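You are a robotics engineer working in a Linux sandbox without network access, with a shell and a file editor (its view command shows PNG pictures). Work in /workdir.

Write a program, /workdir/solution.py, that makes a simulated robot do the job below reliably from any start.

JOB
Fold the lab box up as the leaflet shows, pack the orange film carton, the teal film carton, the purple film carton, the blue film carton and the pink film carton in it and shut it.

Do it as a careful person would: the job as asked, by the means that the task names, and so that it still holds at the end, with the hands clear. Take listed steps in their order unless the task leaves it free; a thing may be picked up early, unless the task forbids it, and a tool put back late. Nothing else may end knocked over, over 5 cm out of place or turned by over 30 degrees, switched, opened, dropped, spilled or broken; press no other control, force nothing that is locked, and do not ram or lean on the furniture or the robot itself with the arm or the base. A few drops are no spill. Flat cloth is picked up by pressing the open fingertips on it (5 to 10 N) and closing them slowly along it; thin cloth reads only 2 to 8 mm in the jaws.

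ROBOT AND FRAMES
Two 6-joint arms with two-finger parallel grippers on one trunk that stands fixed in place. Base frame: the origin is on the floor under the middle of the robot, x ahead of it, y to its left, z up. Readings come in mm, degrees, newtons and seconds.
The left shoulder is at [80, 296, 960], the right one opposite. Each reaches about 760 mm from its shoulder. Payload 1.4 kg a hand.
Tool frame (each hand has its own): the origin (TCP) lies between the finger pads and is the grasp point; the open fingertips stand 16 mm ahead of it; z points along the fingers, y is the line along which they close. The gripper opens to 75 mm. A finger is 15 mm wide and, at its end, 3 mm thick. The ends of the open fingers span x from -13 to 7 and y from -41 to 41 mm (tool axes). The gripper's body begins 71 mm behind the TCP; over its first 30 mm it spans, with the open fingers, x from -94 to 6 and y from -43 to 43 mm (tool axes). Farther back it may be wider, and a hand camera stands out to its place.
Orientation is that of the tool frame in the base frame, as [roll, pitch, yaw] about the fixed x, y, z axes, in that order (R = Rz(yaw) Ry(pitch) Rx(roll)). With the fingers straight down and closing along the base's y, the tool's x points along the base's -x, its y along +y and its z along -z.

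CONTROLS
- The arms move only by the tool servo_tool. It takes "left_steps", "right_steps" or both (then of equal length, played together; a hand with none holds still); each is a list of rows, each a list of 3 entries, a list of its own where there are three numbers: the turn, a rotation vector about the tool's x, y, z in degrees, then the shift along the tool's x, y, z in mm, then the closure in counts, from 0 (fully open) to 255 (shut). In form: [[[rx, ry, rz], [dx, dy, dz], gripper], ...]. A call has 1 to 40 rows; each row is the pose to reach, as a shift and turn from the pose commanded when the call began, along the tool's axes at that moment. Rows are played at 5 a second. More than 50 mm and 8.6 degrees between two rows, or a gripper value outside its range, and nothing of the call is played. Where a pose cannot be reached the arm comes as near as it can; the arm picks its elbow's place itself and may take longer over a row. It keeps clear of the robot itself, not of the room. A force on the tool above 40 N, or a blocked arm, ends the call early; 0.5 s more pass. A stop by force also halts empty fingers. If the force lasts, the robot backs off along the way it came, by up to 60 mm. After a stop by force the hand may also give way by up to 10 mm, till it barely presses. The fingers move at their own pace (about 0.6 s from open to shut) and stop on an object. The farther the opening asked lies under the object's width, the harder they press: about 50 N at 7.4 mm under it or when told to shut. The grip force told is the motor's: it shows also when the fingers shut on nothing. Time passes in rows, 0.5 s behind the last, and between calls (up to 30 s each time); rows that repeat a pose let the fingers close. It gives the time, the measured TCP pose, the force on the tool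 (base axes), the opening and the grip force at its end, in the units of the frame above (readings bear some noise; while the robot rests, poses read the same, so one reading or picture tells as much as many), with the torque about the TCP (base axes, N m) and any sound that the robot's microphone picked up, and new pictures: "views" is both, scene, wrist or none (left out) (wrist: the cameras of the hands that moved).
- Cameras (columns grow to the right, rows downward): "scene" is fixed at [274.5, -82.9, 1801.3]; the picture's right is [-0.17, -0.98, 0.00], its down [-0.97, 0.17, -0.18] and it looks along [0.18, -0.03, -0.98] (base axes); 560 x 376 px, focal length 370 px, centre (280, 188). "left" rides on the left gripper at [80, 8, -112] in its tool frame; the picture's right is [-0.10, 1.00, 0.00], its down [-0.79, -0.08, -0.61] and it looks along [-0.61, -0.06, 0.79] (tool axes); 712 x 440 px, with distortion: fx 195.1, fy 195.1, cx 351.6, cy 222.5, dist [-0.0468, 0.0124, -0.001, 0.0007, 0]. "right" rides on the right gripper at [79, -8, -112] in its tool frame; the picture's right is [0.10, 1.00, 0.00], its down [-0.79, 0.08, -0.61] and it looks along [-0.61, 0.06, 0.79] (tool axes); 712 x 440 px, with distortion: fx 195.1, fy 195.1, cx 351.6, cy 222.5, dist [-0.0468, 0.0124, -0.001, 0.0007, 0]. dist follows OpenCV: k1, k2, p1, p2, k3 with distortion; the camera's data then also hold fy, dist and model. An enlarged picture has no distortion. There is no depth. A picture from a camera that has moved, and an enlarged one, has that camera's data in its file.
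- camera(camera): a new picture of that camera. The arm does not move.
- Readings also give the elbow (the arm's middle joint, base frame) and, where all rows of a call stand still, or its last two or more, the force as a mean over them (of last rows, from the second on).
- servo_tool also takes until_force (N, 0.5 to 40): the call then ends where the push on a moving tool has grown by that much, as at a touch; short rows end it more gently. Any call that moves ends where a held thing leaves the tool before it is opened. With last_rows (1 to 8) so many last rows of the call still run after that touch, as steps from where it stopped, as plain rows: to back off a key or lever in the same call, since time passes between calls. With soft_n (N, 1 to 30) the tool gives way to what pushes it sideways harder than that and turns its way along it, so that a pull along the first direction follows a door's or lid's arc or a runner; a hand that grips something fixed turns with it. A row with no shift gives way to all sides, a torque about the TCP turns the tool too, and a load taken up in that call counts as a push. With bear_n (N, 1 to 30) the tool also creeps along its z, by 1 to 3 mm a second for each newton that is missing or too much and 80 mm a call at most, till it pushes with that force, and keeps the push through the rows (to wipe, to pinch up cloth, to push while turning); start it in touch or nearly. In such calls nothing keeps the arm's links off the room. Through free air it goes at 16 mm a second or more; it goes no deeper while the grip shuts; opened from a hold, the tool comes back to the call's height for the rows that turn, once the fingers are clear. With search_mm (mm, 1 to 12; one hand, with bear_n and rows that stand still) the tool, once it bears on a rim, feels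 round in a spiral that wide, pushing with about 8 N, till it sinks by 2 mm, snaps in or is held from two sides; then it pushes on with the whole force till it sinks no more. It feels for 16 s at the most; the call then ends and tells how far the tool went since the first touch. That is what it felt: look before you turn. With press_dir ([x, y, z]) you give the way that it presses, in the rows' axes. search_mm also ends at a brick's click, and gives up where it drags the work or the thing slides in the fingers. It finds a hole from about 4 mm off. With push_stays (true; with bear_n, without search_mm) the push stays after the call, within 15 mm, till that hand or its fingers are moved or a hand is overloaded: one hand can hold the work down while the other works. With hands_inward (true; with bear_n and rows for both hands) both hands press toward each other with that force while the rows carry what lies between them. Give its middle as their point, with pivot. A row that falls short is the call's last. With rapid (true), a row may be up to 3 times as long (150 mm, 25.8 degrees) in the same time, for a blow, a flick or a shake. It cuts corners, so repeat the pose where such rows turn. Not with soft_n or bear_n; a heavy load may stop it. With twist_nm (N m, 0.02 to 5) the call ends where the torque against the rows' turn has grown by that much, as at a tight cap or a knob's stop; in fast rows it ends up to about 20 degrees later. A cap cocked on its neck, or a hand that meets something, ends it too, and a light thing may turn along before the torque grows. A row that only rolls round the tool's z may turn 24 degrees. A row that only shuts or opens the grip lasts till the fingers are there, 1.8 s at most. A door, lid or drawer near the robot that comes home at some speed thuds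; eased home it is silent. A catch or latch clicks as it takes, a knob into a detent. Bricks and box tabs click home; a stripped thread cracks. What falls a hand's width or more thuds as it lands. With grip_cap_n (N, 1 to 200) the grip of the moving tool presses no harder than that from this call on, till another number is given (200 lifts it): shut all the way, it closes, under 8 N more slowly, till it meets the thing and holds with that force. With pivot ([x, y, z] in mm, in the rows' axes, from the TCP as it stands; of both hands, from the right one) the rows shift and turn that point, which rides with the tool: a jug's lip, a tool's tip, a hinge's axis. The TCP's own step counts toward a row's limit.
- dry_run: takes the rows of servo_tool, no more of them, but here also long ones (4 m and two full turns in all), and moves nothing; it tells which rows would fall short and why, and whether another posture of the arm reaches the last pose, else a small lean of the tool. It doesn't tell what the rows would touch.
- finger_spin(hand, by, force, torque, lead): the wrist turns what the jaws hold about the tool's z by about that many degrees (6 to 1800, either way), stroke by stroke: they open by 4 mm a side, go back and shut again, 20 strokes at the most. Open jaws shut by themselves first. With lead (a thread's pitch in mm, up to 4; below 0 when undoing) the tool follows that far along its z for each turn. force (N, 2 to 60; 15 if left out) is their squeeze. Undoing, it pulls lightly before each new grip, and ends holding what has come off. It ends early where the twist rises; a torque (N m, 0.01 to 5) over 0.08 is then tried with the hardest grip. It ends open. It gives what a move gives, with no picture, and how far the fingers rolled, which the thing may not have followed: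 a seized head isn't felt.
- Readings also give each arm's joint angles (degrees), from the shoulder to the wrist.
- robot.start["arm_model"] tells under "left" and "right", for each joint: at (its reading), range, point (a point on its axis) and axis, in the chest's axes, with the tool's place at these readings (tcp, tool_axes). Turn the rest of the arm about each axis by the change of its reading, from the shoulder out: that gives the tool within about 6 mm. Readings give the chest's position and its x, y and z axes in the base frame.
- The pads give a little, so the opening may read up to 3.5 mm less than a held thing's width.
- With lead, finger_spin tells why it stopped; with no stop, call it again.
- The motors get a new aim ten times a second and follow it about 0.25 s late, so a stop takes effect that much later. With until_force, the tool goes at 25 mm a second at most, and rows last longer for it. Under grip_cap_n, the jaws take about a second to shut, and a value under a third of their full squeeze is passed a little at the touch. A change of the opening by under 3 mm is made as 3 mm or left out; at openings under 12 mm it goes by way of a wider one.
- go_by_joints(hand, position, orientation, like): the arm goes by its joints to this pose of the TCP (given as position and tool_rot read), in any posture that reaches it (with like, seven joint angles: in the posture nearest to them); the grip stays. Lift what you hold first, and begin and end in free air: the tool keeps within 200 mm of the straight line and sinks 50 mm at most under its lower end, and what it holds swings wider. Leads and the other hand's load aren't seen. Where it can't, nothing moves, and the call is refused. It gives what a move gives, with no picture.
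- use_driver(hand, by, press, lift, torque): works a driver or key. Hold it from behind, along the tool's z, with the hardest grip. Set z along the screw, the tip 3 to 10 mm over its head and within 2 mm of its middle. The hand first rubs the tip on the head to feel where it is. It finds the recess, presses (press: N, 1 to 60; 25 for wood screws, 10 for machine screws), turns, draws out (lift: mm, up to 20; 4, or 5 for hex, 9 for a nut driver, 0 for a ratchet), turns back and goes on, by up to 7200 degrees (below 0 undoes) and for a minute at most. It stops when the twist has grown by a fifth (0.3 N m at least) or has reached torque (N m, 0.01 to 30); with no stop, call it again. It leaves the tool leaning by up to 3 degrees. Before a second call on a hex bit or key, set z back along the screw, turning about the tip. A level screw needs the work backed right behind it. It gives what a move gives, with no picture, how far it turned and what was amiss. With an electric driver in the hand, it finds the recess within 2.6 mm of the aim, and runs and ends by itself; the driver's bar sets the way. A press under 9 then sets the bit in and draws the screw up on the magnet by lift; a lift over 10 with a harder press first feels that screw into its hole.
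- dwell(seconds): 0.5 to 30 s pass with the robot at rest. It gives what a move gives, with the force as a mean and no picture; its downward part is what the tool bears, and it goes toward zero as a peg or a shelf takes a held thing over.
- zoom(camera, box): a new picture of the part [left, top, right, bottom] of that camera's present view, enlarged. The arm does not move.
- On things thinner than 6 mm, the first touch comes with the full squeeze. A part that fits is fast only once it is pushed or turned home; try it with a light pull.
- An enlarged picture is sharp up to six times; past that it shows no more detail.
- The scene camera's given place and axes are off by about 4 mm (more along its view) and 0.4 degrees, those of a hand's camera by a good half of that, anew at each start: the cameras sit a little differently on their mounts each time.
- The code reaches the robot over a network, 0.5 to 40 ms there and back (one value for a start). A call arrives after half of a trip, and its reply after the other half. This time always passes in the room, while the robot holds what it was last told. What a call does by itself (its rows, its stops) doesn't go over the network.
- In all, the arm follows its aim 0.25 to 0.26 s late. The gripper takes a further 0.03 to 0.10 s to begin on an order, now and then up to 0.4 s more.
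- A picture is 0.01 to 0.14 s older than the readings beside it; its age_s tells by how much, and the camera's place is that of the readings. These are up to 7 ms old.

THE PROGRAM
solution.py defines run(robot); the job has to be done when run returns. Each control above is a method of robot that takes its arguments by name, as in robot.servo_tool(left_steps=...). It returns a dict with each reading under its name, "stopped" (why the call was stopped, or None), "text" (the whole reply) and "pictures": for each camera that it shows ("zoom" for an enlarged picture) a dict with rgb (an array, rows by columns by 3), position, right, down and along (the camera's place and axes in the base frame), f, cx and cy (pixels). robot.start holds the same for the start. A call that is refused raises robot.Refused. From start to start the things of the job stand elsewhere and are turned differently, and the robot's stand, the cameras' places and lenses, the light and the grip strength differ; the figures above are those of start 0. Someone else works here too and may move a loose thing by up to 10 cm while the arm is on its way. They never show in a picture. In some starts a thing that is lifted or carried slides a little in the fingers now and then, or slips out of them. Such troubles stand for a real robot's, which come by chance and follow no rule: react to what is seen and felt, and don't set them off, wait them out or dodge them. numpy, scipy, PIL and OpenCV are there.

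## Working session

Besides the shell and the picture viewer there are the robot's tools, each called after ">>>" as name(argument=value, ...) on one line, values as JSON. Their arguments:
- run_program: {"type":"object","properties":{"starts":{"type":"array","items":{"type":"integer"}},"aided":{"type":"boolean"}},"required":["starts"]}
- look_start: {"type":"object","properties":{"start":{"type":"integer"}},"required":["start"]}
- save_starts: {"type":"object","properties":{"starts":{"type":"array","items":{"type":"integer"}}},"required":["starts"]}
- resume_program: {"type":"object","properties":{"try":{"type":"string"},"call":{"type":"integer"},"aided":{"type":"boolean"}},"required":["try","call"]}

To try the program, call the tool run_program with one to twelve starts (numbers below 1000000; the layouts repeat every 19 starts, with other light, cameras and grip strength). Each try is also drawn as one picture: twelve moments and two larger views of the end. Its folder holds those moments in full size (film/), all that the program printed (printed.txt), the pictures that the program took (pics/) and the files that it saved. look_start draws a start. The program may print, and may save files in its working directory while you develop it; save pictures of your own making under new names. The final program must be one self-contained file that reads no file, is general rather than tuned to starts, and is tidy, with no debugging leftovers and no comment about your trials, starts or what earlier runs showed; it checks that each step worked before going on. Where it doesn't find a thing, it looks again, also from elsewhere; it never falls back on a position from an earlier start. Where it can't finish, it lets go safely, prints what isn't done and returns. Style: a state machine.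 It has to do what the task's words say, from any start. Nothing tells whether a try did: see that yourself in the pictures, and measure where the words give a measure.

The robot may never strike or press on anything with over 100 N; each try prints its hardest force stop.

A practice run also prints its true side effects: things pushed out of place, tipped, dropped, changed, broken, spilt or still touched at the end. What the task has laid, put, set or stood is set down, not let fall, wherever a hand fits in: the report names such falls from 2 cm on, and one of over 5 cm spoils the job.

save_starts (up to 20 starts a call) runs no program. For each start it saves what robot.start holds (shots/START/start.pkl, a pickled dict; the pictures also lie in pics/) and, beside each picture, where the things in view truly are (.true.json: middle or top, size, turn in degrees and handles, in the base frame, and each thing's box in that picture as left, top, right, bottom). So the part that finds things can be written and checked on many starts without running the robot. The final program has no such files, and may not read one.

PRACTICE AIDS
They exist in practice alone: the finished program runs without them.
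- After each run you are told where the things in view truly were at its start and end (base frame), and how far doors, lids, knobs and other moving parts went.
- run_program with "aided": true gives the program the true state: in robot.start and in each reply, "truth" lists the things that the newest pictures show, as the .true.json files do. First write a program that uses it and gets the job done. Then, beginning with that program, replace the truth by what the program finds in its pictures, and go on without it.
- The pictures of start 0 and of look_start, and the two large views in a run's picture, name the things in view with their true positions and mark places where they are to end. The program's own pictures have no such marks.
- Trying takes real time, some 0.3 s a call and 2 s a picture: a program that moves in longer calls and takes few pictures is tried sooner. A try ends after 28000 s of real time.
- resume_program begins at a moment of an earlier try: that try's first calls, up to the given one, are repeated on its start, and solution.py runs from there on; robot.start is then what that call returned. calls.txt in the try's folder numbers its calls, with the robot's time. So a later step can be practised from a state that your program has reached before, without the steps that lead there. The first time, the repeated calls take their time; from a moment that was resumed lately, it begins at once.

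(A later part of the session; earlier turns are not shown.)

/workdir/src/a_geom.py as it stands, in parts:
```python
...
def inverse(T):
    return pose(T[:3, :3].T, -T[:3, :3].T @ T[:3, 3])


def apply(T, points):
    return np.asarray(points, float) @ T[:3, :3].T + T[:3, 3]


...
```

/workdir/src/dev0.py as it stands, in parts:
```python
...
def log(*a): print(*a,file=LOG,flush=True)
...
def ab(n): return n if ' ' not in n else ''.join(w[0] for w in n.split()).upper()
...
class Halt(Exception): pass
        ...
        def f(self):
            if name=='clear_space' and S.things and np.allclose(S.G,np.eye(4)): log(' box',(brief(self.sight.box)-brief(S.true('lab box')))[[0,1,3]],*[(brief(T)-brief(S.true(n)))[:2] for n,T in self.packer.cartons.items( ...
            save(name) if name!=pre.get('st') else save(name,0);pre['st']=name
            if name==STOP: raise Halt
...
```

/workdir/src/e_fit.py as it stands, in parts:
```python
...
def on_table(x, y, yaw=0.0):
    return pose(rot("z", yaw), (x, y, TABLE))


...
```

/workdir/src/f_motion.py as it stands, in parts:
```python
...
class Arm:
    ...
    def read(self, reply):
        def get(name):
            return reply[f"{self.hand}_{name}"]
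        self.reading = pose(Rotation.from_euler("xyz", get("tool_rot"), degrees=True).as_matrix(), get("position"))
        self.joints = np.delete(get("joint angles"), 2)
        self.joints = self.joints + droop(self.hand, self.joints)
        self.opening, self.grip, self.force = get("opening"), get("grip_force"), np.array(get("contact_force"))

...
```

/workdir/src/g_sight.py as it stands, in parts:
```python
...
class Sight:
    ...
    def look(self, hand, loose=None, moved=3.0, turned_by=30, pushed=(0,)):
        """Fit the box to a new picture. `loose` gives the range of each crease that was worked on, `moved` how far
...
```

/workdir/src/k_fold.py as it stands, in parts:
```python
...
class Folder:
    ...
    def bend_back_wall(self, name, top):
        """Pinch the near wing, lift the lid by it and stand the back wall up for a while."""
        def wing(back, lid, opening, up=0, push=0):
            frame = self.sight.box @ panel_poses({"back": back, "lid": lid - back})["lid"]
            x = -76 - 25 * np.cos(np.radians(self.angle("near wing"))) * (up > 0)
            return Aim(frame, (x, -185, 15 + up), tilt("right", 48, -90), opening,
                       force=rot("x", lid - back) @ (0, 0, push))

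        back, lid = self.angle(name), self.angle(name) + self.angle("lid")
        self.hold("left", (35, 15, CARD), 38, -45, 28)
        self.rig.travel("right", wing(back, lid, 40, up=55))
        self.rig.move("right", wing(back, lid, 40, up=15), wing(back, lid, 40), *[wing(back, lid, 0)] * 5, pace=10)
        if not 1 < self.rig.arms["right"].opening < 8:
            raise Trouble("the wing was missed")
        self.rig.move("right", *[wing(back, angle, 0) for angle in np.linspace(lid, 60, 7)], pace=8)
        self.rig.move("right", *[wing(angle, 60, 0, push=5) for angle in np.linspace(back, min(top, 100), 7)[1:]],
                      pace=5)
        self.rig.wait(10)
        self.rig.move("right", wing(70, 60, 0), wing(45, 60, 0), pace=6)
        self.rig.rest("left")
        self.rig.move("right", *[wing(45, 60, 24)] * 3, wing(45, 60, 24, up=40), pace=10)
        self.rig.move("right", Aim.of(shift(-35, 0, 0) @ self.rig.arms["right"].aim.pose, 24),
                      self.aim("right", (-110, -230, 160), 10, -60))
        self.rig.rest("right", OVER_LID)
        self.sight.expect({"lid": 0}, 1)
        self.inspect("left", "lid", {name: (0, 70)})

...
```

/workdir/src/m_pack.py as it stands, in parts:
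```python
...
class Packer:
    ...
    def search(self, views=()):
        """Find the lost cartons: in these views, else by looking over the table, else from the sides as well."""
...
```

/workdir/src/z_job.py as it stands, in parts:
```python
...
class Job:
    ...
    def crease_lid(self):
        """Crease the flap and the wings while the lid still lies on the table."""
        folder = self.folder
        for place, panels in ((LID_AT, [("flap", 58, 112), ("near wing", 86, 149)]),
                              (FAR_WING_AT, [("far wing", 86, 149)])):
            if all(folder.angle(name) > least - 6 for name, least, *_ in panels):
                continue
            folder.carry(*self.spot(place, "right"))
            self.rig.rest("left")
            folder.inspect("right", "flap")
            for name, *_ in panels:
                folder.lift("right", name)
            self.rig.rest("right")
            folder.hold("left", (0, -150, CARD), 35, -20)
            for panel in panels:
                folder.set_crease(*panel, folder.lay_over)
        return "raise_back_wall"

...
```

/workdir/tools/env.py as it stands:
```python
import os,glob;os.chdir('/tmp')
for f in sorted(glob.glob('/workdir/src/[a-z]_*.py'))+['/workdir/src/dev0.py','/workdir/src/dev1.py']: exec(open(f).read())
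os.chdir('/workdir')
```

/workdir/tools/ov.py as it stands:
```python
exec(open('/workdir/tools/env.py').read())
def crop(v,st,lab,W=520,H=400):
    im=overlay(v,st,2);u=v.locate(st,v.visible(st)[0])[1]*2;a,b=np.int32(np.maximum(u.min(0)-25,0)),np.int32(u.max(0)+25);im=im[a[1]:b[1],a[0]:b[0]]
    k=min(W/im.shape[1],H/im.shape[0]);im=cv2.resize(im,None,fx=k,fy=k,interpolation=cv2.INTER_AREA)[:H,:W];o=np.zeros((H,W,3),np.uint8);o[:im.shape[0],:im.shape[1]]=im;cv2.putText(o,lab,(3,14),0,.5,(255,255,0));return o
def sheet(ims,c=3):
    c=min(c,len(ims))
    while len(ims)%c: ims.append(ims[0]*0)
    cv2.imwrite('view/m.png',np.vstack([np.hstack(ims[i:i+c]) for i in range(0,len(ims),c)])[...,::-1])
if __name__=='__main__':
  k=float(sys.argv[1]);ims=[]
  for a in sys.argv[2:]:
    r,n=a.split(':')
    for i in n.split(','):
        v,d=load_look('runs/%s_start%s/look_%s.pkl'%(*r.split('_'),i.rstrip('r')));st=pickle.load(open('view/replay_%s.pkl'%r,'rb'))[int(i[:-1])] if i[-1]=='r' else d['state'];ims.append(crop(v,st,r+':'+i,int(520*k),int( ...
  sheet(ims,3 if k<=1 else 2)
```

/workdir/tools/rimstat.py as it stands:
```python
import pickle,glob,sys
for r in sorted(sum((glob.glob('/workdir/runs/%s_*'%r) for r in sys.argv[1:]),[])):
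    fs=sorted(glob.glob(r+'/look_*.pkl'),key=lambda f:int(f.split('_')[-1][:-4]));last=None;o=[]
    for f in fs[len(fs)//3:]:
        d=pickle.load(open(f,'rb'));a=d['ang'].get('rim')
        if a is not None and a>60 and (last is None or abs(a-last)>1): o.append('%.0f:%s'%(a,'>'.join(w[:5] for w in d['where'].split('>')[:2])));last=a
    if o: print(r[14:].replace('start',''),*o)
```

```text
truly, at the start (base frame, mm): lab box middle [301.0, 6.0, 741.0], turned -167.0 degrees; orange film carton middle [490.0, 275.0, 754.0], turned -97.0 degrees; lab box inside top [301.0, 5.0, 743.0], turned -167.0 degrees; teal film carton middle [542.0, 130.0, 754.0], turned -90.0 degrees; purple film carton middle [508.0, -42.0, 754.0], turned -28.0 degrees; blue film carton middle [536.0, -143.0, 758.0], turned -37.0 degrees; pink film carton middle [593.0, -268.0, 758.0], turned 38.0 degrees; green-taped lens middle [315.0, 565.0, 773.0], turned -105.0 degrees; yellow-dotted cap middle [315.0, 475.0, 746.0], turned 90.0 degrees; green-dotted cap middle [220.0, 535.0, 746.0], turned 90.0 degrees; white-taped lens middle [415.0, 565.0, 776.0], turned -95.0 degrees; blue-dotted cap middle [410.0, 475.0, 746.0], turned 90.0 degrees; grey lens cup middle [220.0, 625.0, 750.0], turned 90.0 degrees; blue-taped lens middle [315.0, 660.0, 769.0], turned -80.0 degrees; lab box lid flap middle [365.0, -273.0, 741.0], turned to 0.0 degrees (shut 90.0, open 0.0); yellow-taped lens middle [415.0, 660.0, 763.0], turned -70.0 degrees
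truly, at the end (base frame, mm): lab box middle [349.0, 25.0, 741.0], turned -178.0 degrees; lab box inside top [349.0, 23.0, 743.0], turned -178.0 degrees; lab box wall top middle [346.0, 98.0, 789.0], turned to 90.8 degrees (shut 90.0, open 0.0); yellow-dotted cap middle [315.0, 475.0, 746.0], turned 90.0 degrees; lab box front wall middle [345.0, 102.0, 766.0], turned to 89.4 degrees (shut 90.0, open 0.0); lab box inner wall middle [346.0, 94.0, 766.0], turned to 88.4 degrees (shut 90.0, open 0.0); blue-dotted cap middle [410.0, 475.0, 746.0], turned 90.0 degrees; lab box back wall middle [352.0, -53.0, 766.0], turned to 87.5 degrees (shut 90.0, open 0.0); lab box left back ear middle [406.0, -46.0, 766.0], turned to 89.4 degrees (shut 90.0, open 0.0); lab box lid middle [349.0, 18.0, 787.0], turned to 94.5 degrees (shut 90.0, open 0.0); lab box right side middle [267.0, 21.0, 766.0], turned to 89.7 degrees (shut 90.0, open 0.0); lab box right lid wing middle [272.0, 17.0, 769.0], turned to 89.5 degrees (shut 90.0, open 0.0); lab box left side middle [430.0, 28.0, 766.0], turned to 89.7 degrees (shut 90.0, open 0.0); lab box left lid wing middle [426.0, 23.0, 769.0], turned to 88.1 degrees (shut 90.0, open 0.0); blue-taped lens middle [315.0, 660.0, 769.0], turned -80.0 degrees; white-dotted cap middle [500.0, 610.0, 746.0], turned 90.0 degrees
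truly, parts that move: lab box lid flap turns from 90 (shut) to 0 (open) degrees: 0 at the start, 0 to 110.2 on the way, 85.2 at the end; lab box inner wall turns from 90 (shut) to 0 (open) degrees: 0 at the start, 0 to 128.1 on the way, 88.4 at the end; lab box wall top turns from 90 (shut) to 0 (open) degrees: -0 at the start, -0.4 to 92.5 on the way, 90.8 at the end; lab box left front ear turns from 90 (shut) to 0 (open) degrees: -0 at the start, -27.9 to 141.9 on the way, 89.6 at the end; lab box front wall turns from 90 (shut) to 0 (open) degrees: -0 at the start, -0.1 to 90.6 on the way, 89.4 at the end; lab box right lid wing turns from 90 (shut) to 0 (open) degrees: 0 at the start, 0 to 156.7 on the way, 89.5 at the end; lab box lid turns from 90 (shut) to 0 (open) degrees: 0 at the start, -16.6 to 94.5 on the way, 94.5 at the end; lab box left lid wing turns from 90 (shut) to 0 (open) degrees: 0 at the start, 0 to 148.3 on the way, 88.1 at the end
The box is folded, packed and shut.

start 244: the program ran to its end; ended at 1852 s after 831 calls; force stops 1, the hardest at 40 N; side effects: none; picture: runs/141_start244/film.png
truly, at the start (base frame, mm): lab box middle [308.0, 1.0, 741.0], turned -161.0 degrees; orange film carton middle [442.0, 168.0, 754.0], turned -90.0 degrees; lab box inside top [309.0, -1.0, 743.0], turned -161.0 degrees; teal film carton middle [546.0, 31.0, 754.0], turned -67.0 degrees; purple film carton middle [549.0, -65.0, 754.0], turned 73.0 degrees; blue film carton middle [540.0, -246.0, 758.0], turned 4.0 degrees; pink film carton middle [543.0, -338.0, 758.0], turned 111.0 degrees; green-taped lens middle [315.0, 465.0, 773.0], turned -105.0 degrees; green-dotted cap middle [220.0, 435.0, 746.0], turned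 90.0 degrees; blue-taped lens middle [315.0, 560.0, 769.0], turned -80.0 degrees; yellow-dotted cap middle [315.0, 375.0, 746.0], turned 90.0 degrees; white-taped lens middle [415.0, 465.0, 776.0], turned -95.0 degrees; grey lens cup middle [220.0, 525.0, 750.0], turned 90.0 degrees; blue-dotted cap middle [410.0, 375.0, 746.0], turned 90.0 degrees; yellow-taped lens middle [415.0, 560.0, 763.0], turned -70.0 degrees; white-dotted cap middle [500.0, 510.0, 746.0], turned 90.0 degrees
truly, at the end (base frame, mm): lab box middle [345.0, 21.0, 741.0], turned 180.0 degrees; lab box inside top [345.0, 19.0, 743.0], turned 180.0 degrees; yellow-dotted cap middle [315.0, 375.0, 746.0], turned 90.0 degrees; blue-dotted cap middle [410.0, 375.0, 746.0], turned 90.0 degrees; green-taped lens middle [315.0, 465.0, 773.0], turned -105.0 degrees; white-taped lens middle [415.0, 465.0, 776.0], turned -95.0 degrees; lab box wall top middle [345.0, 94.0, 790.0], turned to 87.3 degrees (shut 90.0, open 0.0); lab box front wall middle [345.0, 98.0, 766.0], turned to 89.4 degrees (shut 90.0, open 0.0); lab box right front ear middle [292.0, 94.0, 766.0], turned to 89.6 degrees (shut 90.0, open 0.0); lab box inner wall middle [345.0, 90.0, 766.0], turned to 91.9 degrees (shut 90.0, open 0.0); lab box back wall middle [345.0, -57.0, 766.0], turned to 87.8 degrees (shut 90.0, open 0.0); blue-taped lens middle [315.0, 560.0, 769.0], turned -80.0 degrees; lab box left back ear middle [399.0, -53.0, 766.0], turned to 89.8 degrees (shut 90.0, open 0.0); lab box lid middle [345.0, 14.0, 786.0], turned to 94.8 degrees (shut 90.0, open 0.0); yellow-taped lens middle [415.0, 560.0, 763.0], turned -70.0 degrees; lab box right side middle [263.0, 21.0, 766.0], turned to 89.7 degrees (shut 90.0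, open 0.0)
truly, parts that move: lab box inner wall turns from 90 (shut) to 0 (open) degrees: 0 at the start, 0 to 128.7 on the way, 91.9 at the end; lab box left front ear turns from 90 (shut) to 0 (open) degrees: -0 at the start, -35.3 to 142.4 on the way, 89.6 at the end; lab box wall top turns from 90 (shut) to 0 (open) degrees: -0 at the start, -0.4 to 93.9 on the way, 87.3 at the end; lab box front wall turns from 90 (shut) to 0 (open) degrees: -0 at the start, -0.1 to 90.6 on the way, 89.4 at the end; lab box right lid wing turns from 90 (shut) to 0 (open) degrees: 0 at the start, 0 to 151.4 on the way, 87.8 at the end; lab box lid flap turns from 90 (shut) to 0 (open) degrees: 0 at the start, 0 to 108.3 on the way, 84.9 at the end; lab box lid turns from 90 (shut) to 0 (open) degrees: 0 at the start, -28.5 to 94.8 on the way, 94.8 at the end; lab box left side turns from 90 (shut) to 0 (open) degrees: -0 at the start, -0 to 148.4 on the way, 89.7 at the end
The box is folded, packed and shut.

start 245: the program ran to its end; ended at 1945 s after 868 calls; force stops 0; side effects: none; picture: runs/141_start245/film.png
truly, at the start (base frame, mm): lab box middle [349.0, 66.0, 741.0], turned -173.0 degrees; orange film carton middle [577.0, 150.0, 754.0], turned -70.0 degrees; lab box inside top [349.0, 64.0, 743.0], turned -173.0 degrees; teal film carton middle [582.0, 30.0, 754.0], turned -99.0 degrees; purple film carton middle [520.0, 49.0, 754.0], turned -84.0 degrees; blue film carton middle [550.0, -120.0, 758.0], turned -85.0 degrees; pink film carton middle [518.0, -232.0, 758.0], turned 179.0 degrees; lab box lid middle [373.0, -129.0, 741.0], turned to 0.0 degrees (shut 90.0, open 0.0); lab box lid flap middle [384.0, -219.0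, 741.0], turned to 0.0 degrees (shut 90.0, open 0.0); lab box right lid wing middle [279.0, -143.0, 741.0], turned to 0.0 degrees (shut 90.0, open 0.0); lab box left lid wing middle [468.0, -120.0, 741.0], turned to 0.0 degrees (shut 90.0, open 0.0); lab box back wall middle [361.0, -34.0, 741.0], turned to -0.0 degrees (shut 90.0, open 0.0); lab box right back ear middle [257.0, -46.0, 741.0], turned to 0.0 degrees (shut 90.0, open 0.0); lab box left back ear middle [466.0, -21.0, 741.0], turned to 0.0 degrees (shut 90.0, open 0.0); lab box front wall middle [337.0, 166.0, 741.0], turned to -0.0 degrees (shut 90.0, open 0.0); lab box wall top middle [334.0, 193.0, 741.0], turned to -0.0 degrees (shut 90.0, open 0.0)
truly, at the end (base frame, mm): lab box middle [350.0, 28.0, 741.0], turned -179.0 degrees; lab box inside top [350.0, 27.0, 743.0], turned -179.0 degrees; lab box wall top middle [348.0, 102.0, 789.0], turned to 92.9 degrees (shut 90.0, open 0.0); yellow-dotted cap middle [315.0, 475.0, 746.0], turned 90.0 degrees; lab box front wall middle [348.0, 105.0, 766.0], turned to 89.4 degrees (shut 90.0, open 0.0); lab box inner wall middle [348.0, 98.0, 765.0], turned to 86.2 degrees (shut 90.0, open 0.0); blue-dotted cap middle [410.0, 475.0, 746.0], turned 90.0 degrees; lab box back wall middle [352.0, -49.0, 766.0], turned to 87.6 degrees (shut 90.0, open 0.0); green-taped lens middle [315.0, 565.0, 773.0], turned -105.0 degrees; green-dotted cap middle [220.0, 535.0, 746.0], turned 90.0 degrees; lab box lid middle [350.0, 21.0, 786.0], turned to 95.0 degrees (shut 90.0, open 0.0); lab box left back ear middle [406.0, -44.0, 766.0], turned to 89.5 degrees (shut 90.0, open 0.0); lab box right side middle [268.0, 26.0, 766.0], turned to 89.7 degrees (shut 90.0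, open 0.0); lab box right lid wing middle [273.0, 22.0, 768.0], turned to 89.5 degrees (shut 90.0, open 0.0); lab box left side middle [431.0, 30.0, 766.0], turned to 89.7 degrees (shut 90.0, open 0.0); white-dotted cap middle [500.0, 610.0, 746.0], turned 90.0 degrees
truly, parts that move: lab box lid turns from 90 (shut) to 0 (open) degrees: 0 at the start, -20.1 to 95.1 on the way, 95 at the end; lab box lid flap turns from 90 (shut) to 0 (open) degrees: 0 at the start, 0 to 113.7 on the way, 84.6 at the end; lab box right lid wing turns from 90 (shut) to 0 (open) degrees: 0 at the start, 0 to 152.6 on the way, 89.5 at the end; lab box left lid wing turns from 90 (shut) to 0 (open) degrees: 0 at the start, 0 to 146.4 on the way, 87.7 at the end; lab box back wall turns from 90 (shut) to 0 (open) degrees: -0 at the start, -0.1 to 90.5 on the way, 87.6 at the end; lab box right back ear turns from 90 (shut) to 0 (open) degrees: 0 at the start, -27.9 to 155 on the way, 89.4 at the end; lab box left back ear turns from 90 (shut) to 0 (open) degrees: 0 at the start, -27.9 to 153.7 on the way, 89.5 at the end; lab box front wall turns from 90 (shut) to 0 (open) degrees: -0 at the start, -0.1 to 90.6 on the way, 89.4 at the end
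The box is folded, packed and shut.

start 246: the program ran to its end; ended at 1950 s after 869 calls; force stops 0; side effects: none; picture: runs/141_start246/film.png
truly, at the start (base frame, mm): lab box middle [350.0, -60.0, 741.0], turned 163.0 degrees; orange film carton middle [502.0, 275.0, 754.0], turned 11.0 degrees; lab box inside top [349.0, -62.0, 743.0], turned 163.0 degrees; teal film carton middle [492.0, 148.0, 754.0], turned -36.0 degrees; purple film carton middle [585.0, -269.0, 754.0], turned -175.0 degrees; blue film carton middle [547.0, -58.0, 758.0], turned -26.0 degrees; pink film carton middle [540.0, -157.0, 758.0], turned -168.0 degrees; lab box back wall middle [321.0, -156.0, 741.0], turned to -0.0 degrees (shut 90.0, open 0.0); lab box lid middle [293.0, -248.0, 741.0], turned to -0.0 degrees (shut 90.0, open 0.0); lab box left lid wing middle [383.0, -278.0, 741.0], turned to 0.0 degrees (shut 90.0, open 0.0); lab box left back ear middle [422.0, -186.0, 741.0], turned to 0.0 degrees (shut 90.0, open 0.0); lab box right lid wing middle [201.0, -223.0, 741.0], turned to 0.0 degrees (shut 90.0, open 0.0); lab box right front ear middle [278.0, 69.0, 741.0], turned to -0.0 degrees (shut 90.0, open 0.0); lab box right back ear middle [220.0, -125.0, 741.0], turned to 0.0 degrees (shut 90.0, open 0.0); lab box lid flap middle [267.0, -335.0, 741.0], turned to 0.0 degrees (shut 90.0, open 0.0); lab box left side middle [451.0, -91.0, 741.0], turned to 0.0 degrees (shut 90.0, open 0.0)
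truly, at the end (base frame, mm): lab box middle [353.0, 20.0, 741.0], turned -179.0 degrees; lab box inside top [353.0, 19.0, 743.0], turned -179.0 degrees; lab box wall top middle [351.0, 94.0, 789.0], turned to 93.3 degrees (shut 90.0, open 0.0); yellow-dotted cap middle [315.0, 475.0, 746.0], turned 90.0 degrees; lab box front wall middle [351.0, 97.0, 766.0], turned to 89.4 degrees (shut 90.0, open 0.0); blue-dotted cap middle [410.0, 475.0, 746.0], turned 90.0 degrees; lab box inner wall middle [351.0, 90.0, 765.0], turned to 85.9 degrees (shut 90.0, open 0.0); lab box back wall middle [355.0, -57.0, 766.0], turned to 87.5 degrees (shut 90.0, open 0.0); lab box left back ear middle [409.0, -52.0, 766.0], turned to 89.4 degrees (shut 90.0, open 0.0); green-dotted cap middle [220.0, 535.0, 746.0], turned 90.0 degrees; lab box lid middle [353.0, 13.0, 786.0], turned to 95.1 degrees (shut 90.0, open 0.0); lab box right side middle [271.0, 18.0, 766.0], turned to 89.7 degrees (shut 90.0, open 0.0); lab box right lid wing middle [276.0, 14.0, 768.0], turned to 89.7 degrees (shut 90.0, open 0.0); lab box left side middle [434.0, 23.0, 766.0], turned to 89.7 degrees (shut 90.0, open 0.0); white-dotted cap middle [500.0, 610.0, 746.0], turned 90.0 degrees
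truly, parts that move: lab box back wall turns from 90 (shut) to 0 (open) degrees: -0 at the start, -0.1 to 90.5 on the way, 87.5 at the end; lab box lid turns from 90 (shut) to 0 (open) degrees: -0 at the start, -20.2 to 95.1 on the way, 95.1 at the end; lab box left lid wing turns from 90 (shut) to 0 (open) degrees: 0 at the start, 0 to 155.3 on the way, 91.8 at the end; lab box left back ear turns from 90 (shut) to 0 (open) degrees: 0 at the start, -31.5 to 153.7 on the way, 89.4 at the end; lab box right lid wing turns from 90 (shut) to 0 (open) degrees: 0 at the start, 0 to 154.2 on the way, 89.7 at the end; lab box right front ear turns from 90 (shut) to 0 (open) degrees: -0 at the start, -27.9 to 144.6 on the way, 89.6 at the end; lab box right back ear turns from 90 (shut) to 0 (open) degrees: 0 at the start, -27.9 to 154.8 on the way, 89.4 at the end; lab box lid flap turns from 90 (shut) to 0 (open) degrees: 0 at the start, 0 to 108.2 on the way, 84.6 at the end
The box is folded, packed and shut.

start 247: the program ran to its end; ended at 2044 s after 926 calls; force stops 0; side effects: none; picture: runs/141_start247/film.png
truly, at the start (base frame, mm): lab box middle [394.0, 88.0, 741.0], turned 159.0 degrees; orange film carton middle [564.0, 309.0, 754.0], turned -103.0 degrees; lab box inside top [393.0, 86.0, 743.0], turned 159.0 degrees; teal film carton middle [631.0, 189.0, 754.0], turned -91.0 degrees; purple film carton middle [604.0, 58.0, 754.0], turned 5.0 degrees; blue film carton middle [562.0, -58.0, 758.0], turned 20.0 degrees; pink film carton middle [727.0, -180.0, 758.0], turned 44.0 degrees; lab box right side middle [296.0, 126.0, 741.0], turned to -0.0 degrees (shut 90.0, open 0.0); lab box right front ear middle [333.0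, 222.0, 741.0], turned to -0.0 degrees (shut 90.0, open 0.0); lab box right back ear middle [259.0, 33.0, 741.0], turned to 0.0 degrees (shut 90.0, open 0.0); lab box front wall middle [431.0, 182.0, 741.0], turned to -0.0 degrees (shut 90.0, open 0.0); lab box wall top middle [441.0, 207.0, 741.0], turned to -0.0 degrees (shut 90.0, open 0.0); lab box inner wall middle [450.0, 232.0, 741.0], turned to 0.0 degrees (shut 90.0, open 0.0); lab box back wall middle [357.0, -6.0, 741.0], turned to -0.0 degrees (shut 90.0, open 0.0); lab box left side middle [493.0, 49.0, 741.0], turned to -0.0 degrees (shut 90.0, open 0.0); lab box right lid wing middle [233.0, -63.0, 741.0], turned to 0.0 degrees (shut 90.0, open 0.0)
truly, at the end (base frame, mm): lab box middle [340.0, 163.0, 741.0], turned -176.0 degrees; orange film carton middle [299.0, 126.0, 757.0], turned -86.0 degrees; lab box inside top [340.0, 161.0, 743.0], turned -176.0 degrees; teal film carton middle [384.0, 132.0, 757.0], turned 94.0 degrees; purple film carton middle [343.0, 133.0, 757.0], turned -85.0 degrees; blue film carton middle [367.0, 195.0, 761.0], turned 4.0 degrees; pink film carton middle [308.0, 190.0, 761.0], turned 4.0 degrees; lab box wall top middle [335.0, 236.0, 789.0], turned to 92.5 degrees (shut 90.0, open 0.0); lab box front wall middle [334.0, 239.0, 766.0], turned to 89.4 degrees (shut 90.0, open 0.0); lab box inner wall middle [335.0, 232.0, 766.0], turned to 86.7 degrees (shut 90.0, open 0.0); lab box right side middle [258.0, 157.0, 766.0], turned to 89.7 degrees (shut 90.0, open 0.0); lab box left side middle [421.0, 168.0, 766.0], turned to 89.6 degrees (shut 90.0, open 0.0); lab box right back ear middle [291.0, 86.0, 766.0], turned to 90.3 degrees (shut 90.0, open 0.0);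 lab box left back ear middle [400.0, 94.0, 766.0], turned to 90.2 degrees (shut 90.0, open 0.0); lab box lid flap middle [352.0, -9.0, 913.0], turned to 69.0 degrees (shut 90.0, open 0.0); lab box right lid wing middle [273.0, 24.0, 849.0], turned to 90.2 degrees (shut 90.0, open 0.0)
truly, parts that move: lab box right side turns from 90 (shut) to 0 (open) degrees: -0 at the start, -0 to 146.5 on the way, 89.7 at the end; lab box right front ear turns from 90 (shut) to 0 (open) degrees: -0 at the start, -27.9 to 148.4 on the way, 89.6 at the end; lab box right back ear turns from 90 (shut) to 0 (open) degrees: 0 at the start, -27.9 to 151.7 on the way, 90.3 at the end; lab box front wall turns from 90 (shut) to 0 (open) degrees: -0 at the start, -0.1 to 90.5 on the way, 89.4 at the end; lab box wall top turns from 90 (shut) to 0 (open) degrees: -0 at the start, -0.3 to 94.8 on the way, 92.5 at the end; lab box inner wall turns from 90 (shut) to 0 (open) degrees: 0 at the start, 0 to 128.4 on the way, 86.7 at the end; lab box back wall turns from 90 (shut) to 0 (open) degrees: -0 at the start, -1.1 to 90.6 on the way, 90.5 at the end; lab box left side turns from 90 (shut) to 0 (open) degrees: -0 at the start, -0 to 146.9 on the way, 89.6 at the end
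Not done: 'shut' and all that follows it, because the lid is stuck.

start 248: the program ran to its end; ended at 2071 s after 974 calls; force stops 0; side effects: none; picture: runs/141_start248/film.png
truly, at the start (base frame, mm): lab box middle [362.0, -31.0, 741.0], turned 170.0 degrees; orange film carton middle [397.0, 204.0, 754.0], turned -136.0 degrees; lab box inside top [362.0, -33.0, 743.0], turned 170.0 degrees; teal film carton middle [584.0, 69.0, 754.0], turned 102.0 degrees; purple film carton middle [585.0, -30.0, 754.0], turned -62.0 degrees; blue film carton middle [531.0, -116.0, 758.0], turned -18.0 degrees; pink film carton middle [530.0, -267.0, 758.0], turned 175.0 degrees; lab box right front ear middle [276.0, 88.0, 741.0], turned to -0.0 degrees (shut 90.0, open 0.0); lab box wall top middle [384.0, 95.0, 741.0], turned to -0.0 degrees (shut 90.0, open 0.0); lab box front wall middle [380.0, 68.0, 741.0], turned to -0.0 degrees (shut 90.0, open 0.0); lab box inner wall middle [389.0, 121.0, 741.0], turned to 0.0 degrees (shut 90.0, open 0.0); lab box right side middle [258.0, -13.0, 741.0], turned to -0.0 degrees (shut 90.0, open 0.0); lab box left front ear middle [484.0, 51.0, 741.0], turned to -0.0 degrees (shut 90.0, open 0.0); lab box left side middle [466.0, -50.0, 741.0], turned to -0.0 degrees (shut 90.0, open 0.0); lab box lid flap middle [313.0, -314.0, 741.0], turned to 0.0 degrees (shut 90.0, open 0.0); lab box right back ear middle [241.0, -112.0, 741.0], turned to 0.0 degrees (shut 90.0, open 0.0)
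truly, at the end (base frame, mm): lab box middle [365.0, 11.0, 741.0], turned 179.0 degrees; lab box inside top [365.0, 9.0, 743.0], turned 179.0 degrees; yellow-dotted cap middle [365.0, 425.0, 746.0], turned 90.0 degrees; lab box wall top middle [366.0, 84.0, 790.0], turned to 84.3 degrees (shut 90.0, open 0.0); blue-dotted cap middle [460.0, 425.0, 746.0], turned 90.0 degrees; green-dotted cap middle [270.0, 485.0, 746.0], turned 90.0 degrees; green-taped lens middle [365.0, 515.0, 773.0], turned -105.0 degrees; lab box front wall middle [366.0, 88.0, 766.0], turned to 89.4 degrees (shut 90.0, open 0.0); lab box inner wall middle [366.0, 81.0, 767.0], turned to 94.8 degrees (shut 90.0, open 0.0); lab box back wall middle [364.0, -67.0, 766.0], turned to 87.5 degrees (shut 90.0, open 0.0); white-taped lens middle [465.0, 515.0, 776.0], turned -95.0 degrees; lab box left back ear middle [419.0, -63.0, 765.0], turned to 89.6 degrees (shut 90.0, open 0.0); lab box lid middle [365.0, 4.0, 788.0], turned to 94.0 degrees (shut 90.0, open 0.0); lab box right side middle [283.0, 12.0, 766.0], turned to 89.6 degrees (shut 90.0, open 0.0); grey lens cup middle [270.0, 575.0, 750.0], turned 90.0 degrees; lab box right lid wing middle [288.0, 7.0, 769.0], turned to 89.7 degrees (shut 90.0, open 0.0)
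truly, parts that move: lab box right front ear turns from 90 (shut) to 0 (open) degrees: -0 at the start, -27.1 to 145.3 on the way, 89.6 at the end; lab box wall top turns from 90 (shut) to 0 (open) degrees: -0 at the start, -0.4 to 91.6 on the way, 84.3 at the end; lab box front wall turns from 90 (shut) to 0 (open) degrees: -0 at the start, -0.1 to 90.5 on the way, 89.4 at the end; lab box inner wall turns from 90 (shut) to 0 (open) degrees: 0 at the start, 0 to 133.9 on the way, 94.8 at the end; lab box right side turns from 90 (shut) to 0 (open) degrees: -0 at the start, -0 to 145.8 on the way, 89.6 at the end; lab box left front ear turns from 90 (shut) to 0 (open) degrees: -0 at the start, -45.6 to 141.4 on the way, 89.6 at the end; lab box left side turns from 90 (shut) to 0 (open) degrees: -0 at the start, -0 to 151 on the way, 90.1 at the end; lab box lid flap turns from 90 (shut) to 0 (open) degrees: 0 at the start, 0 to 111 on the way, 85.7 at the end
The box is folded, packed and shut.
```

```bash
cd /workdir && ./sm 141 | cut -c1-420; python3 tools/rimstat.py 141 | cut -c1-150
```

```text
141_233 #clear@66 pickx6 #place@194 #sides@205 #ears@338 #roll@398 LEFT:roll_front click,click:clasp #seat@454 #square@465 #crease@490 #raise@695 #pack@736 pickx5 #shut@861 #check@892 END@901 lid95 rim93
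141_238 #clear@66 pickx9 nox2 #place@225 #sides@258 #ears@401 #roll@461 click,click:clasp #seat@516 #square@527 #crease@552 #raise@759 #pack@800 pickx5 #shut@921 #check@952 END@961 lid95 rim92
141_239 #clear@66 pickx7 putT #place@218 #sides@241 #ears@387 #roll@447 LEFT:roll_front click,click:clasp #seat@539 #square@550 #crease@575 #raise@790 #pack@831 pickx4 no LEFT:lay_in>travel TROUBLE@892( lay_in>travel) pickx3 #shut@994 #check@1023 END@1032 lid95 rim91
141_240 #clear@66 pickx4 putT #place@151 #sides@174 F40:strokex2 #ears@324 #roll@384 LEFT:roll_front click,click:clasp #seat@441 #square@452 #crease@477 #raise@680 #pack@721 pickx5 #shut@847 #check@876 END@885 lid95 rim90
141_241 #clear@66 pickx3 #place@134 #sides@157 #ears@288 #roll@348 click,click:clasp #seat@404 #square@415 #crease@440 #raise@647 #pack@688 pickx5 ~backx5 #shut@808 #check@839 END@848 lid95 rim93
141_242 #clear@66 pickx4 #place@150 #sides@172 #ears@303 #roll@363 LEFT:roll_front click,click:clasp #seat@420 #square@431 #crease@456 #raise@664 #pack@705 pickx6 #shut@848 #check@879 END@888 lid95 rim93
141_243 #clear@66 pickx3 #place@126 #sides@137 #ears@268 #roll@328 LEFT:roll_front click,click:clasp #seat@384 #square@395 #crease@420 #raise@626 #pack@667 pickx5 #shut@788 #check@819 END@828 lid94 rim91
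141_244 #clear@66 pickx3 no putT #place@113 #sides@124 #ears@269 #roll@326 F40:stroke click,click:clasp #seat@387 #square@398 #crease@423 #raise@629 #pack@670 pickx5 #shut@791 #check@822 END@831 lid95 rim87
141_245 #clear@66 pickx5 no #place@152 #sides@163 #ears@294 #roll@354 LEFT:roll_front click,click:clasp #seat@423 #square@434 #crease@459 #raise@664 #pack@705 pickx5 #shut@828 #check@859 END@868 lid95 rim93
141_246 #clear@66 pickx4 #place@147 #sides@170 #ears@303 #roll@363 click,click:clasp #seat@417 #square@428 #crease@453 #raise@666 #pack@707 pickx5 #shut@829 #check@860 END@869 lid95 rim93
141_247 #clear@66 pickx4 dragx2 #place@169 #sides@191 #ears@323 #roll@383 click,click:clasp #seat@439 #square@450 #crease@475 #raise@682 #pack@723 pickx5 putT #shut@837 TROUBLE@853(the lid is stuck bring_lid_over) TROUBLE@873(the lid is stuck bring_lid_over) TROUBLE@893(the lid is stuck bring_lid_over) TROUBLE@913(the lid is stuck bring_lid_over) TROUBLE@919( None) END@926 lid41 rim92
141_248 #clear@66 pickx2 LEFT:lay_down>travel TROUBLE@103( lay_down>travel) pick LEFT:pick TROUBLE@139( pick) pickx4 #place@254 #sides@276 #ears@407 #roll@467 LEFT:roll_front click,click:clasp #seat@524 #square@535 #crease@560 #raise@764 #pack@805 pickx5 putF #shut@934 #check@965 END@974 lid94 rim84
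141_233 81:roll_>inspe 94:squar>hold 91:creas>carry 89:creas>carry 88:raise>carry 94:raise>set_c
141_238 82:roll_>inspe 92:squar>hold 91:creas>carry 89:creas>carry 87:raise>carry 92:raise>set_c
141_239 80:roll_>inspe 90:squar>hold 88:creas>carry 86:creas>carry 84:raise>carry 91:raise>set_c
141_240 82:roll_>inspe 90:squar>hold 87:creas>carry 85:creas>carry 84:raise>carry 90:raise>set_c
141_241 82:roll_>inspe 92:squar>hold 89:creas>carry 87:creas>carry 86:raise>carry 93:raise>set_c
141_242 82:roll_>inspe 92:squar>hold 90:creas>carry 88:creas>carry 87:raise>carry 94:raise>set_c
141_243 85:roll_>inspe 91:squar>hold 89:creas>carry 88:creas>carry 86:raise>carry 91:raise>set_c
141_244 82:roll_>inspe 92:squar>hold 91:creas>carry 89:creas>carry 87:raise>carry
141_245 83:roll_>inspe 92:squar>hold 91:creas>carry 89:creas>carry 86:raise>carry 93:raise>set_c
141_246 85:roll_>inspe 94:squar>hold 92:creas>carry 90:creas>carry 88:raise>carry 93:raise>set_c
141_247 82:roll_>inspe 93:squar>hold 91:creas>carry 90:creas>carry 88:raise>carry 93:raise>set_c
141_248 81:roll_>inspe 90:squar>hold 88:creas>carry 86:creas>carry 84:raise>carry
```

```bash
cd /workdir && awk '/# pack 723/,0' runs/141_start247/log.txt | cut -c1-170 | tail -32; ls runs/141_start247/look_8[3-9]*.pkl | sed 's/.*look_//' | tr '\n' ' '
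```

```text
 pick 723 orange l cost 0 [ 572  310  740 -105]
 -> z7,2
  look 746 l  0.94 99  NBE 92/85
 pick 746 teal l cost 0 [448 332 740 -90]
 -> z6,-1
  look 758 l  0.98 98  NBE 92/85
  look 767 l  0.96 111  FBE 92/86 NBE 93/85
 pick 767 purple l cost 0 [316 416 740 -60]
 -> z7,1
  look 780 l  0.95 98 [ 4 -2  0] FBE 92/86 NBE 93/85
  put 789 True [348  -6 743 -89] [-7 -2  0  1]
  look 791 l  0.94 89  FBE 92/86 NBE 93/85
 pick 791 blue r cost 0 [ 544 -160  740  -75]
 -> z17,-8
  look 805 r  0.89 122  FBE 92/86 NBE 93/85
  look 814 r  0.99 98 [3 4 0] NBE 93/85
 pick 814 pink r cost 15 [ 568 -232  740   15]
 -> z18,-6
  look 828 r  0.92 144 [5 0 0] NBE 93/85
  look 837 r  0.99 178  NBE 93/85
# shut 837 t=1851
  look 853 l  1.00 142 [ 4 -4 -1] lid 40/42 flap 76/?
TROUBLE 853 the lid is stuck shut>bring_lid_over
  look 873 l  0.93 150 [ 2 -8  0] lid 40/41 flap 77/?
TROUBLE 873 the lid is stuck shut>bring_lid_over
  look 882 l  0.71 265 [  2 -34  -1]
  look 893 l  1.00 178  lid 32/32 flap 67/?
TROUBLE 893 the lid is stuck shut>bring_lid_over
  look 913 l  0.93 153 [ 2 -8  0] lid 40/41 flap 76/? FW 86/79
TROUBLE 913 the lid is stuck shut>bring_lid_over
TROUBLE 919 None 
END 926 t=2044 NS 90 NFE 90 NBE 90 front 89 rim 92 inner 87 back 90 FS 90 NW 90 FFE 90 flap 69 FW 79 lid 41 FBE 90
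837.pkl 842.pkl 853.pkl 862.pkl 873.pkl 882.pkl 893.pkl 
```

```bash
cd /workdir && python3 tools/ov.py 1.35 141_247:842,853,873,913; python3 - <<'E'
exec(open('/workdir/tools/env.py').read())
for n in (837,842,853,862,873,882,893,913):
    d=pickle.load(open('runs/141_start247/look_%d.pkl'%n,'rb'));t=d['things']['lab box'];B=inverse(on_table(*t['centre'][:2],t['yaw']-180))
    print(n,t['centre'],t['yaw'],{ab(k):round(d['ang'][k]) for k in ('back','lid','near wing','far wing','near back ear','far back ear') if k in d['seen']},[apply(B,d['things'][c+' film carton']['centre'])[:2].round().tolist() for c in ('orange','teal')])
E
```

```text
837 [344.0, 29.0, 741.0] -179.0 {'NBE': 85, 'FBE': 86} [[-43.0, -36.0], [43.0, -35.0]]
842 [344.0, 29.0, 741.0] -179.0 {'FBE': 86} [[-43.0, -36.0], [43.0, -35.0]]
853 [344.0, 45.0, 741.0] -177.0 {'back': 90, 'lid': 42, 'NW': 90, 'NBE': 90, 'FBE': 90} [[-43.0, -34.0], [43.0, -33.0]]
862 [345.0, 74.0, 741.0] -178.0 {'NBE': 90, 'FBE': 90} [[-43.0, -34.0], [43.0, -34.0]]
873 [344.0, 90.0, 741.0] -178.0 {'back': 90, 'lid': 41, 'NW': 90, 'NBE': 91, 'FBE': 91} [[-43.0, -33.0], [43.0, -34.0]]
882 [342.0, 111.0, 741.0] -177.0 {'NBE': 90, 'FBE': 91} [[-43.0, -34.0], [43.0, -33.0]]
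893 [342.0, 111.0, 741.0] -177.0 {'back': 90, 'lid': 32, 'NBE': 90, 'FBE': 91} [[-43.0, -34.0], [43.0, -33.0]]
913 [342.0, 136.0, 741.0] -177.0 {'back': 90, 'lid': 41, 'FW': 79, 'NBE': 90, 'FBE': 90} [[-43.0, -34.0], [42.0, -34.0]]
```

View /workdir/view/m.png

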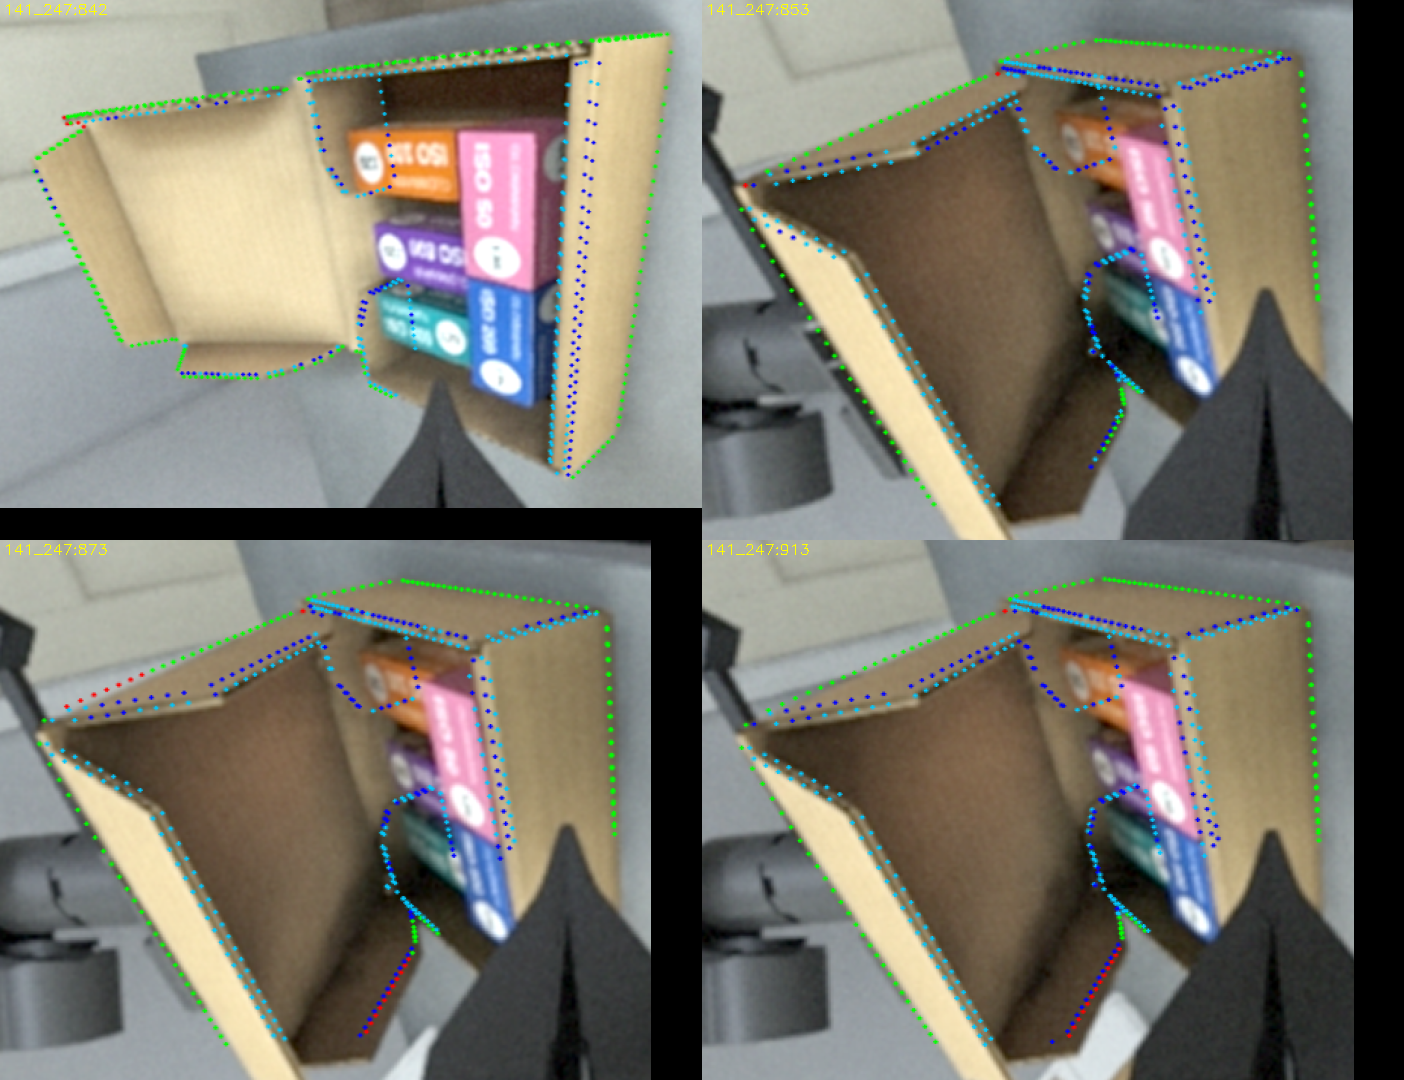

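```bash
cd /workdir && awk '/# crease_lid/,/# pack/' runs/141_start247/log.txt | grep -A1 "lay [NF]W" | cut -c1-100; python3 - <<'E'
import glob,re,pickle
for r in sorted(glob.glob('runs/13[3-6]_start*')+glob.glob('runs/141_start*')):
    t=open(r+'/log.txt').read()
    if '# shut' not in t: continue
    o=[]
    for w in('NW','FW'): o.append(w+' '+','.join('%s>%s'%m for m in re.findall(r'lay %s (\d+)\n(?:.*\n)*?  look.* %s (\d+/[\d?]+)'%(w,w),t)))
    n=int(re.search(r'# shut (\d+)',t).group(1))
    fs=sorted((int(f.split('_')[-1][:-4]),f) for f in glob.glob(r+'/look_*.pkl'))
    d=pickle.load(open([f for k,f in fs if k>n][0],'rb'));e=pickle.load(open([f for k,f in fs if k>n][1],'rb'))
    print(r[5:].replace('start',''),*o,'| %.0f %.0f'%(d['ang']['near wing'],d['ang']['far wing']),'lid %.0f'%e['ang']['lid'])
E
```

```text
 lay NW 149
  look 607 r  0.98 130  NW 93/94
--
 lay FW 149
  look 682 r  0.94 130  FW 87/83
133_200 NW 149>94/94 FW 149>95/88 | 90 87 lid 58
133_201 NW 149>92/92 FW 149>96/92 | 90 92 lid 60
133_202 NW 149>95/95 FW 149>91/88 | 89 88 lid 60
133_203 NW 149>94/94 FW 149>91/89 | 90 89 lid 59
133_204 NW 149>92/92 FW 149>91/91 | 89 91 lid 58
133_206 NW 149>93/93 FW 149>95/95 | 89 95 lid 58
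133_207 NW 149>93/92 FW 149>101/95 | 90 94 lid 59
133_208 NW 149>92/92 FW 149>92/88 | 90 88 lid 59
133_209 NW 149>94/94 FW 149>84/80,157>95/93 | 90 93 lid 59
133_210 NW 149>95/95 FW 149>92/92 | 90 91 lid 60
134_212 NW 149>91/91 FW 149>95/93 | 90 93 lid 59
134_215 NW 149>94/93 FW 149>96/93 | 90 93 lid 57
134_219 NW 149>96/96 FW 149>93/90 | 90 90 lid 58
134_220 NW 149>94/94 FW 149>93/88 | 90 88 lid 60
135_205 NW 149>94/93 FW 149>90/90 | 90 90 lid 58
135_211 NW 149>92/92 FW 149>94/94 | 89 94 lid 58
135_213 NW 149>95/95 FW 149>87/85 | 90 85 lid 58
135_214 NW 149>90/90 FW 149>100/96 | 90 96 lid 58
135_216 NW 149>94/94 FW 149>91/92 | 89 92 lid 60
135_217 NW 149>94/93 FW 149>96/88 | 90 88 lid 60
135_218 NW 149>93/93 FW 149>95/89 | 89 89 lid 58
135_221 NW 149>91/92 FW 149>92/89 | 89 89 lid 58
135_222 NW 149>93/92 FW 149>84/85,156>91/92 | 90 92 lid 58
135_223 NW 149>93/93 FW 149>93/89 | 90 88 lid 57
135_224 NW 149>92/91 FW 149>90/90 | 89 83 lid 58
135_225 NW 149>92/91 FW 149>93/94 | 87 94 lid 59
136_226 NW 149>93/93 FW 149>92/92 | 90 92 lid 58
136_227 NW 149>91/91 FW 149>92/88 | 90 88 lid 58
136_228 NW 149>91/91 FW 149>93/90 | 90 90 lid 59
136_229 NW 149>92/92 FW 149>91/91 | 90 91 lid 60
136_230 NW 149>89/89 FW 149>92/92 | 88 92 lid 59
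136_231 NW 149>93/93 FW 149>94/90 | 90 90 lid 57
136_232 NW 149>91/91 FW 149>92/89 | 90 89 lid 57
136_234 NW 149>93/92 FW 149>92/91 | 90 91 lid 59
136_236 NW 149>92/92 FW 149>92/92 | 90 92 lid 58
136_237 NW 149>93/93 FW 149>86/86,154>92/92 | 89 92 lid 59
141_233 NW 149>93/93 FW 149>91/87 | 90 87 lid 58
141_238 NW 149>94/94 FW 149>93/86 | 90 86 lid 58
141_239 NW 149>93/93 FW 149>83/80,158>91/92 | 90 92 lid 58
141_240 NW 149>93/92 FW 149>91/91 | 89 91 lid 59
141_241 NW 149>94/93 FW 149>92/87 | 90 87 lid 58
141_242 NW 149>92/92 FW 149>95/91 | 90 90 lid 58
141_243 NW 149>94/94 FW 149>90/88 | 90 88 lid 58
141_244 NW 149>91/90 FW 149>92/92 | 86 91 lid 58
141_245 NW 149>91/91 FW 149>89/87 | 90 87 lid 57
141_246 NW 149>92/92 FW 149>86/86,154>93/93 | 90 93 lid 59
141_247 NW 149>93/94 FW 149>87/83 | 90 83 lid 42
141_248 NW 149>94/93 FW 149>90/90 | 90 85 lid 58
```

```bash
cd /workdir && sed -i 's/(FAR_WING_AT, \[("far wing", 86, 149)\])/(FAR_WING_AT, [("far wing", 91, 155)])/' src/z_job.py && grep -n '"far wing", 91' src/z_job.py; grep -h " back [0-9]" runs/141_start241/log.txt | cut -c1-100 | head -4; grep -B3 -A3 "put.*False" runs/141_start248/log.txt | cut -c1-100; grep -c . runs/141_start239/log.txt; awk '/# roll_front/,/# seat/' runs/141_start239/log.txt | cut -c1-130; ./mk 'FATAL=False;PICKS=40'
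```

```text
197:                              (FAR_WING_AT, [("far wing", 91, 155)])):
  look 688 l  0.83 137  back 49/?
  look 702 l  0.91 100  back 47/31
  look 711 l  1.00 90  back 43/31
  look 723 l  1.00 95 [4 1 0] back 43/31
 pick 876 blue r cost 0 [ 460 -316  740   45]
 -> z18,-4
  look 892 r  0.89 127  NBE 92/85
  put 896 False [398  38 743  -1] [-14   2  21   0]
  look 899 r  0.86 120  NBE 92/85
  held 900 [1.6 0.  0. ] [0. 0. 0.] [-3 -2 -1  0] 9
 pick 910 pink r cost 0 [ 532 -280  740   45]
121
# roll_front_wall 447 t=925
  look 463 l  0.97 154 [-4  2  0] inner 6/6
  look 477 l  0.98 157 [-4  2  0] inner 8/8
  look 491 l  0.97 157 [-4  2  0] inner 21/22
  TEXT 502 stopped in row 3 (left hand): the held thing left the tool; CPM roll_front_wall>roll_front>persist
  TEXT 532 heard: click, click roll_front_wall>press_tabs>clasp>persist
  look 539 l  1.00 178 [-5  2  0] front 89/90
# seat_tabs 539 t=1152
```

```bash
cd /workdir && python3 tools/ov.py 1.1 141_241:688,702
```

```text
(no output)
```

View /workdir/view/m.png

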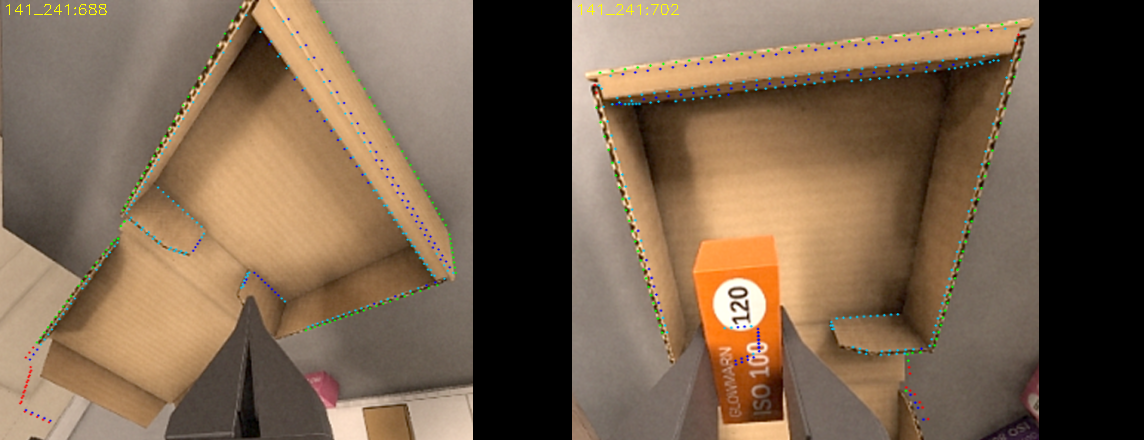

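```bash
cd /workdir && sed -i 's/self.inspect("left", "lid", {name: (0, 70)})/self.inspect("left", "lid", {name: (0, 42)})/' src/k_fold.py && grep -c '(0, 42)' src/k_fold.py && ./mk 'FATAL=False;PICKS=40'
```

```text
1
```

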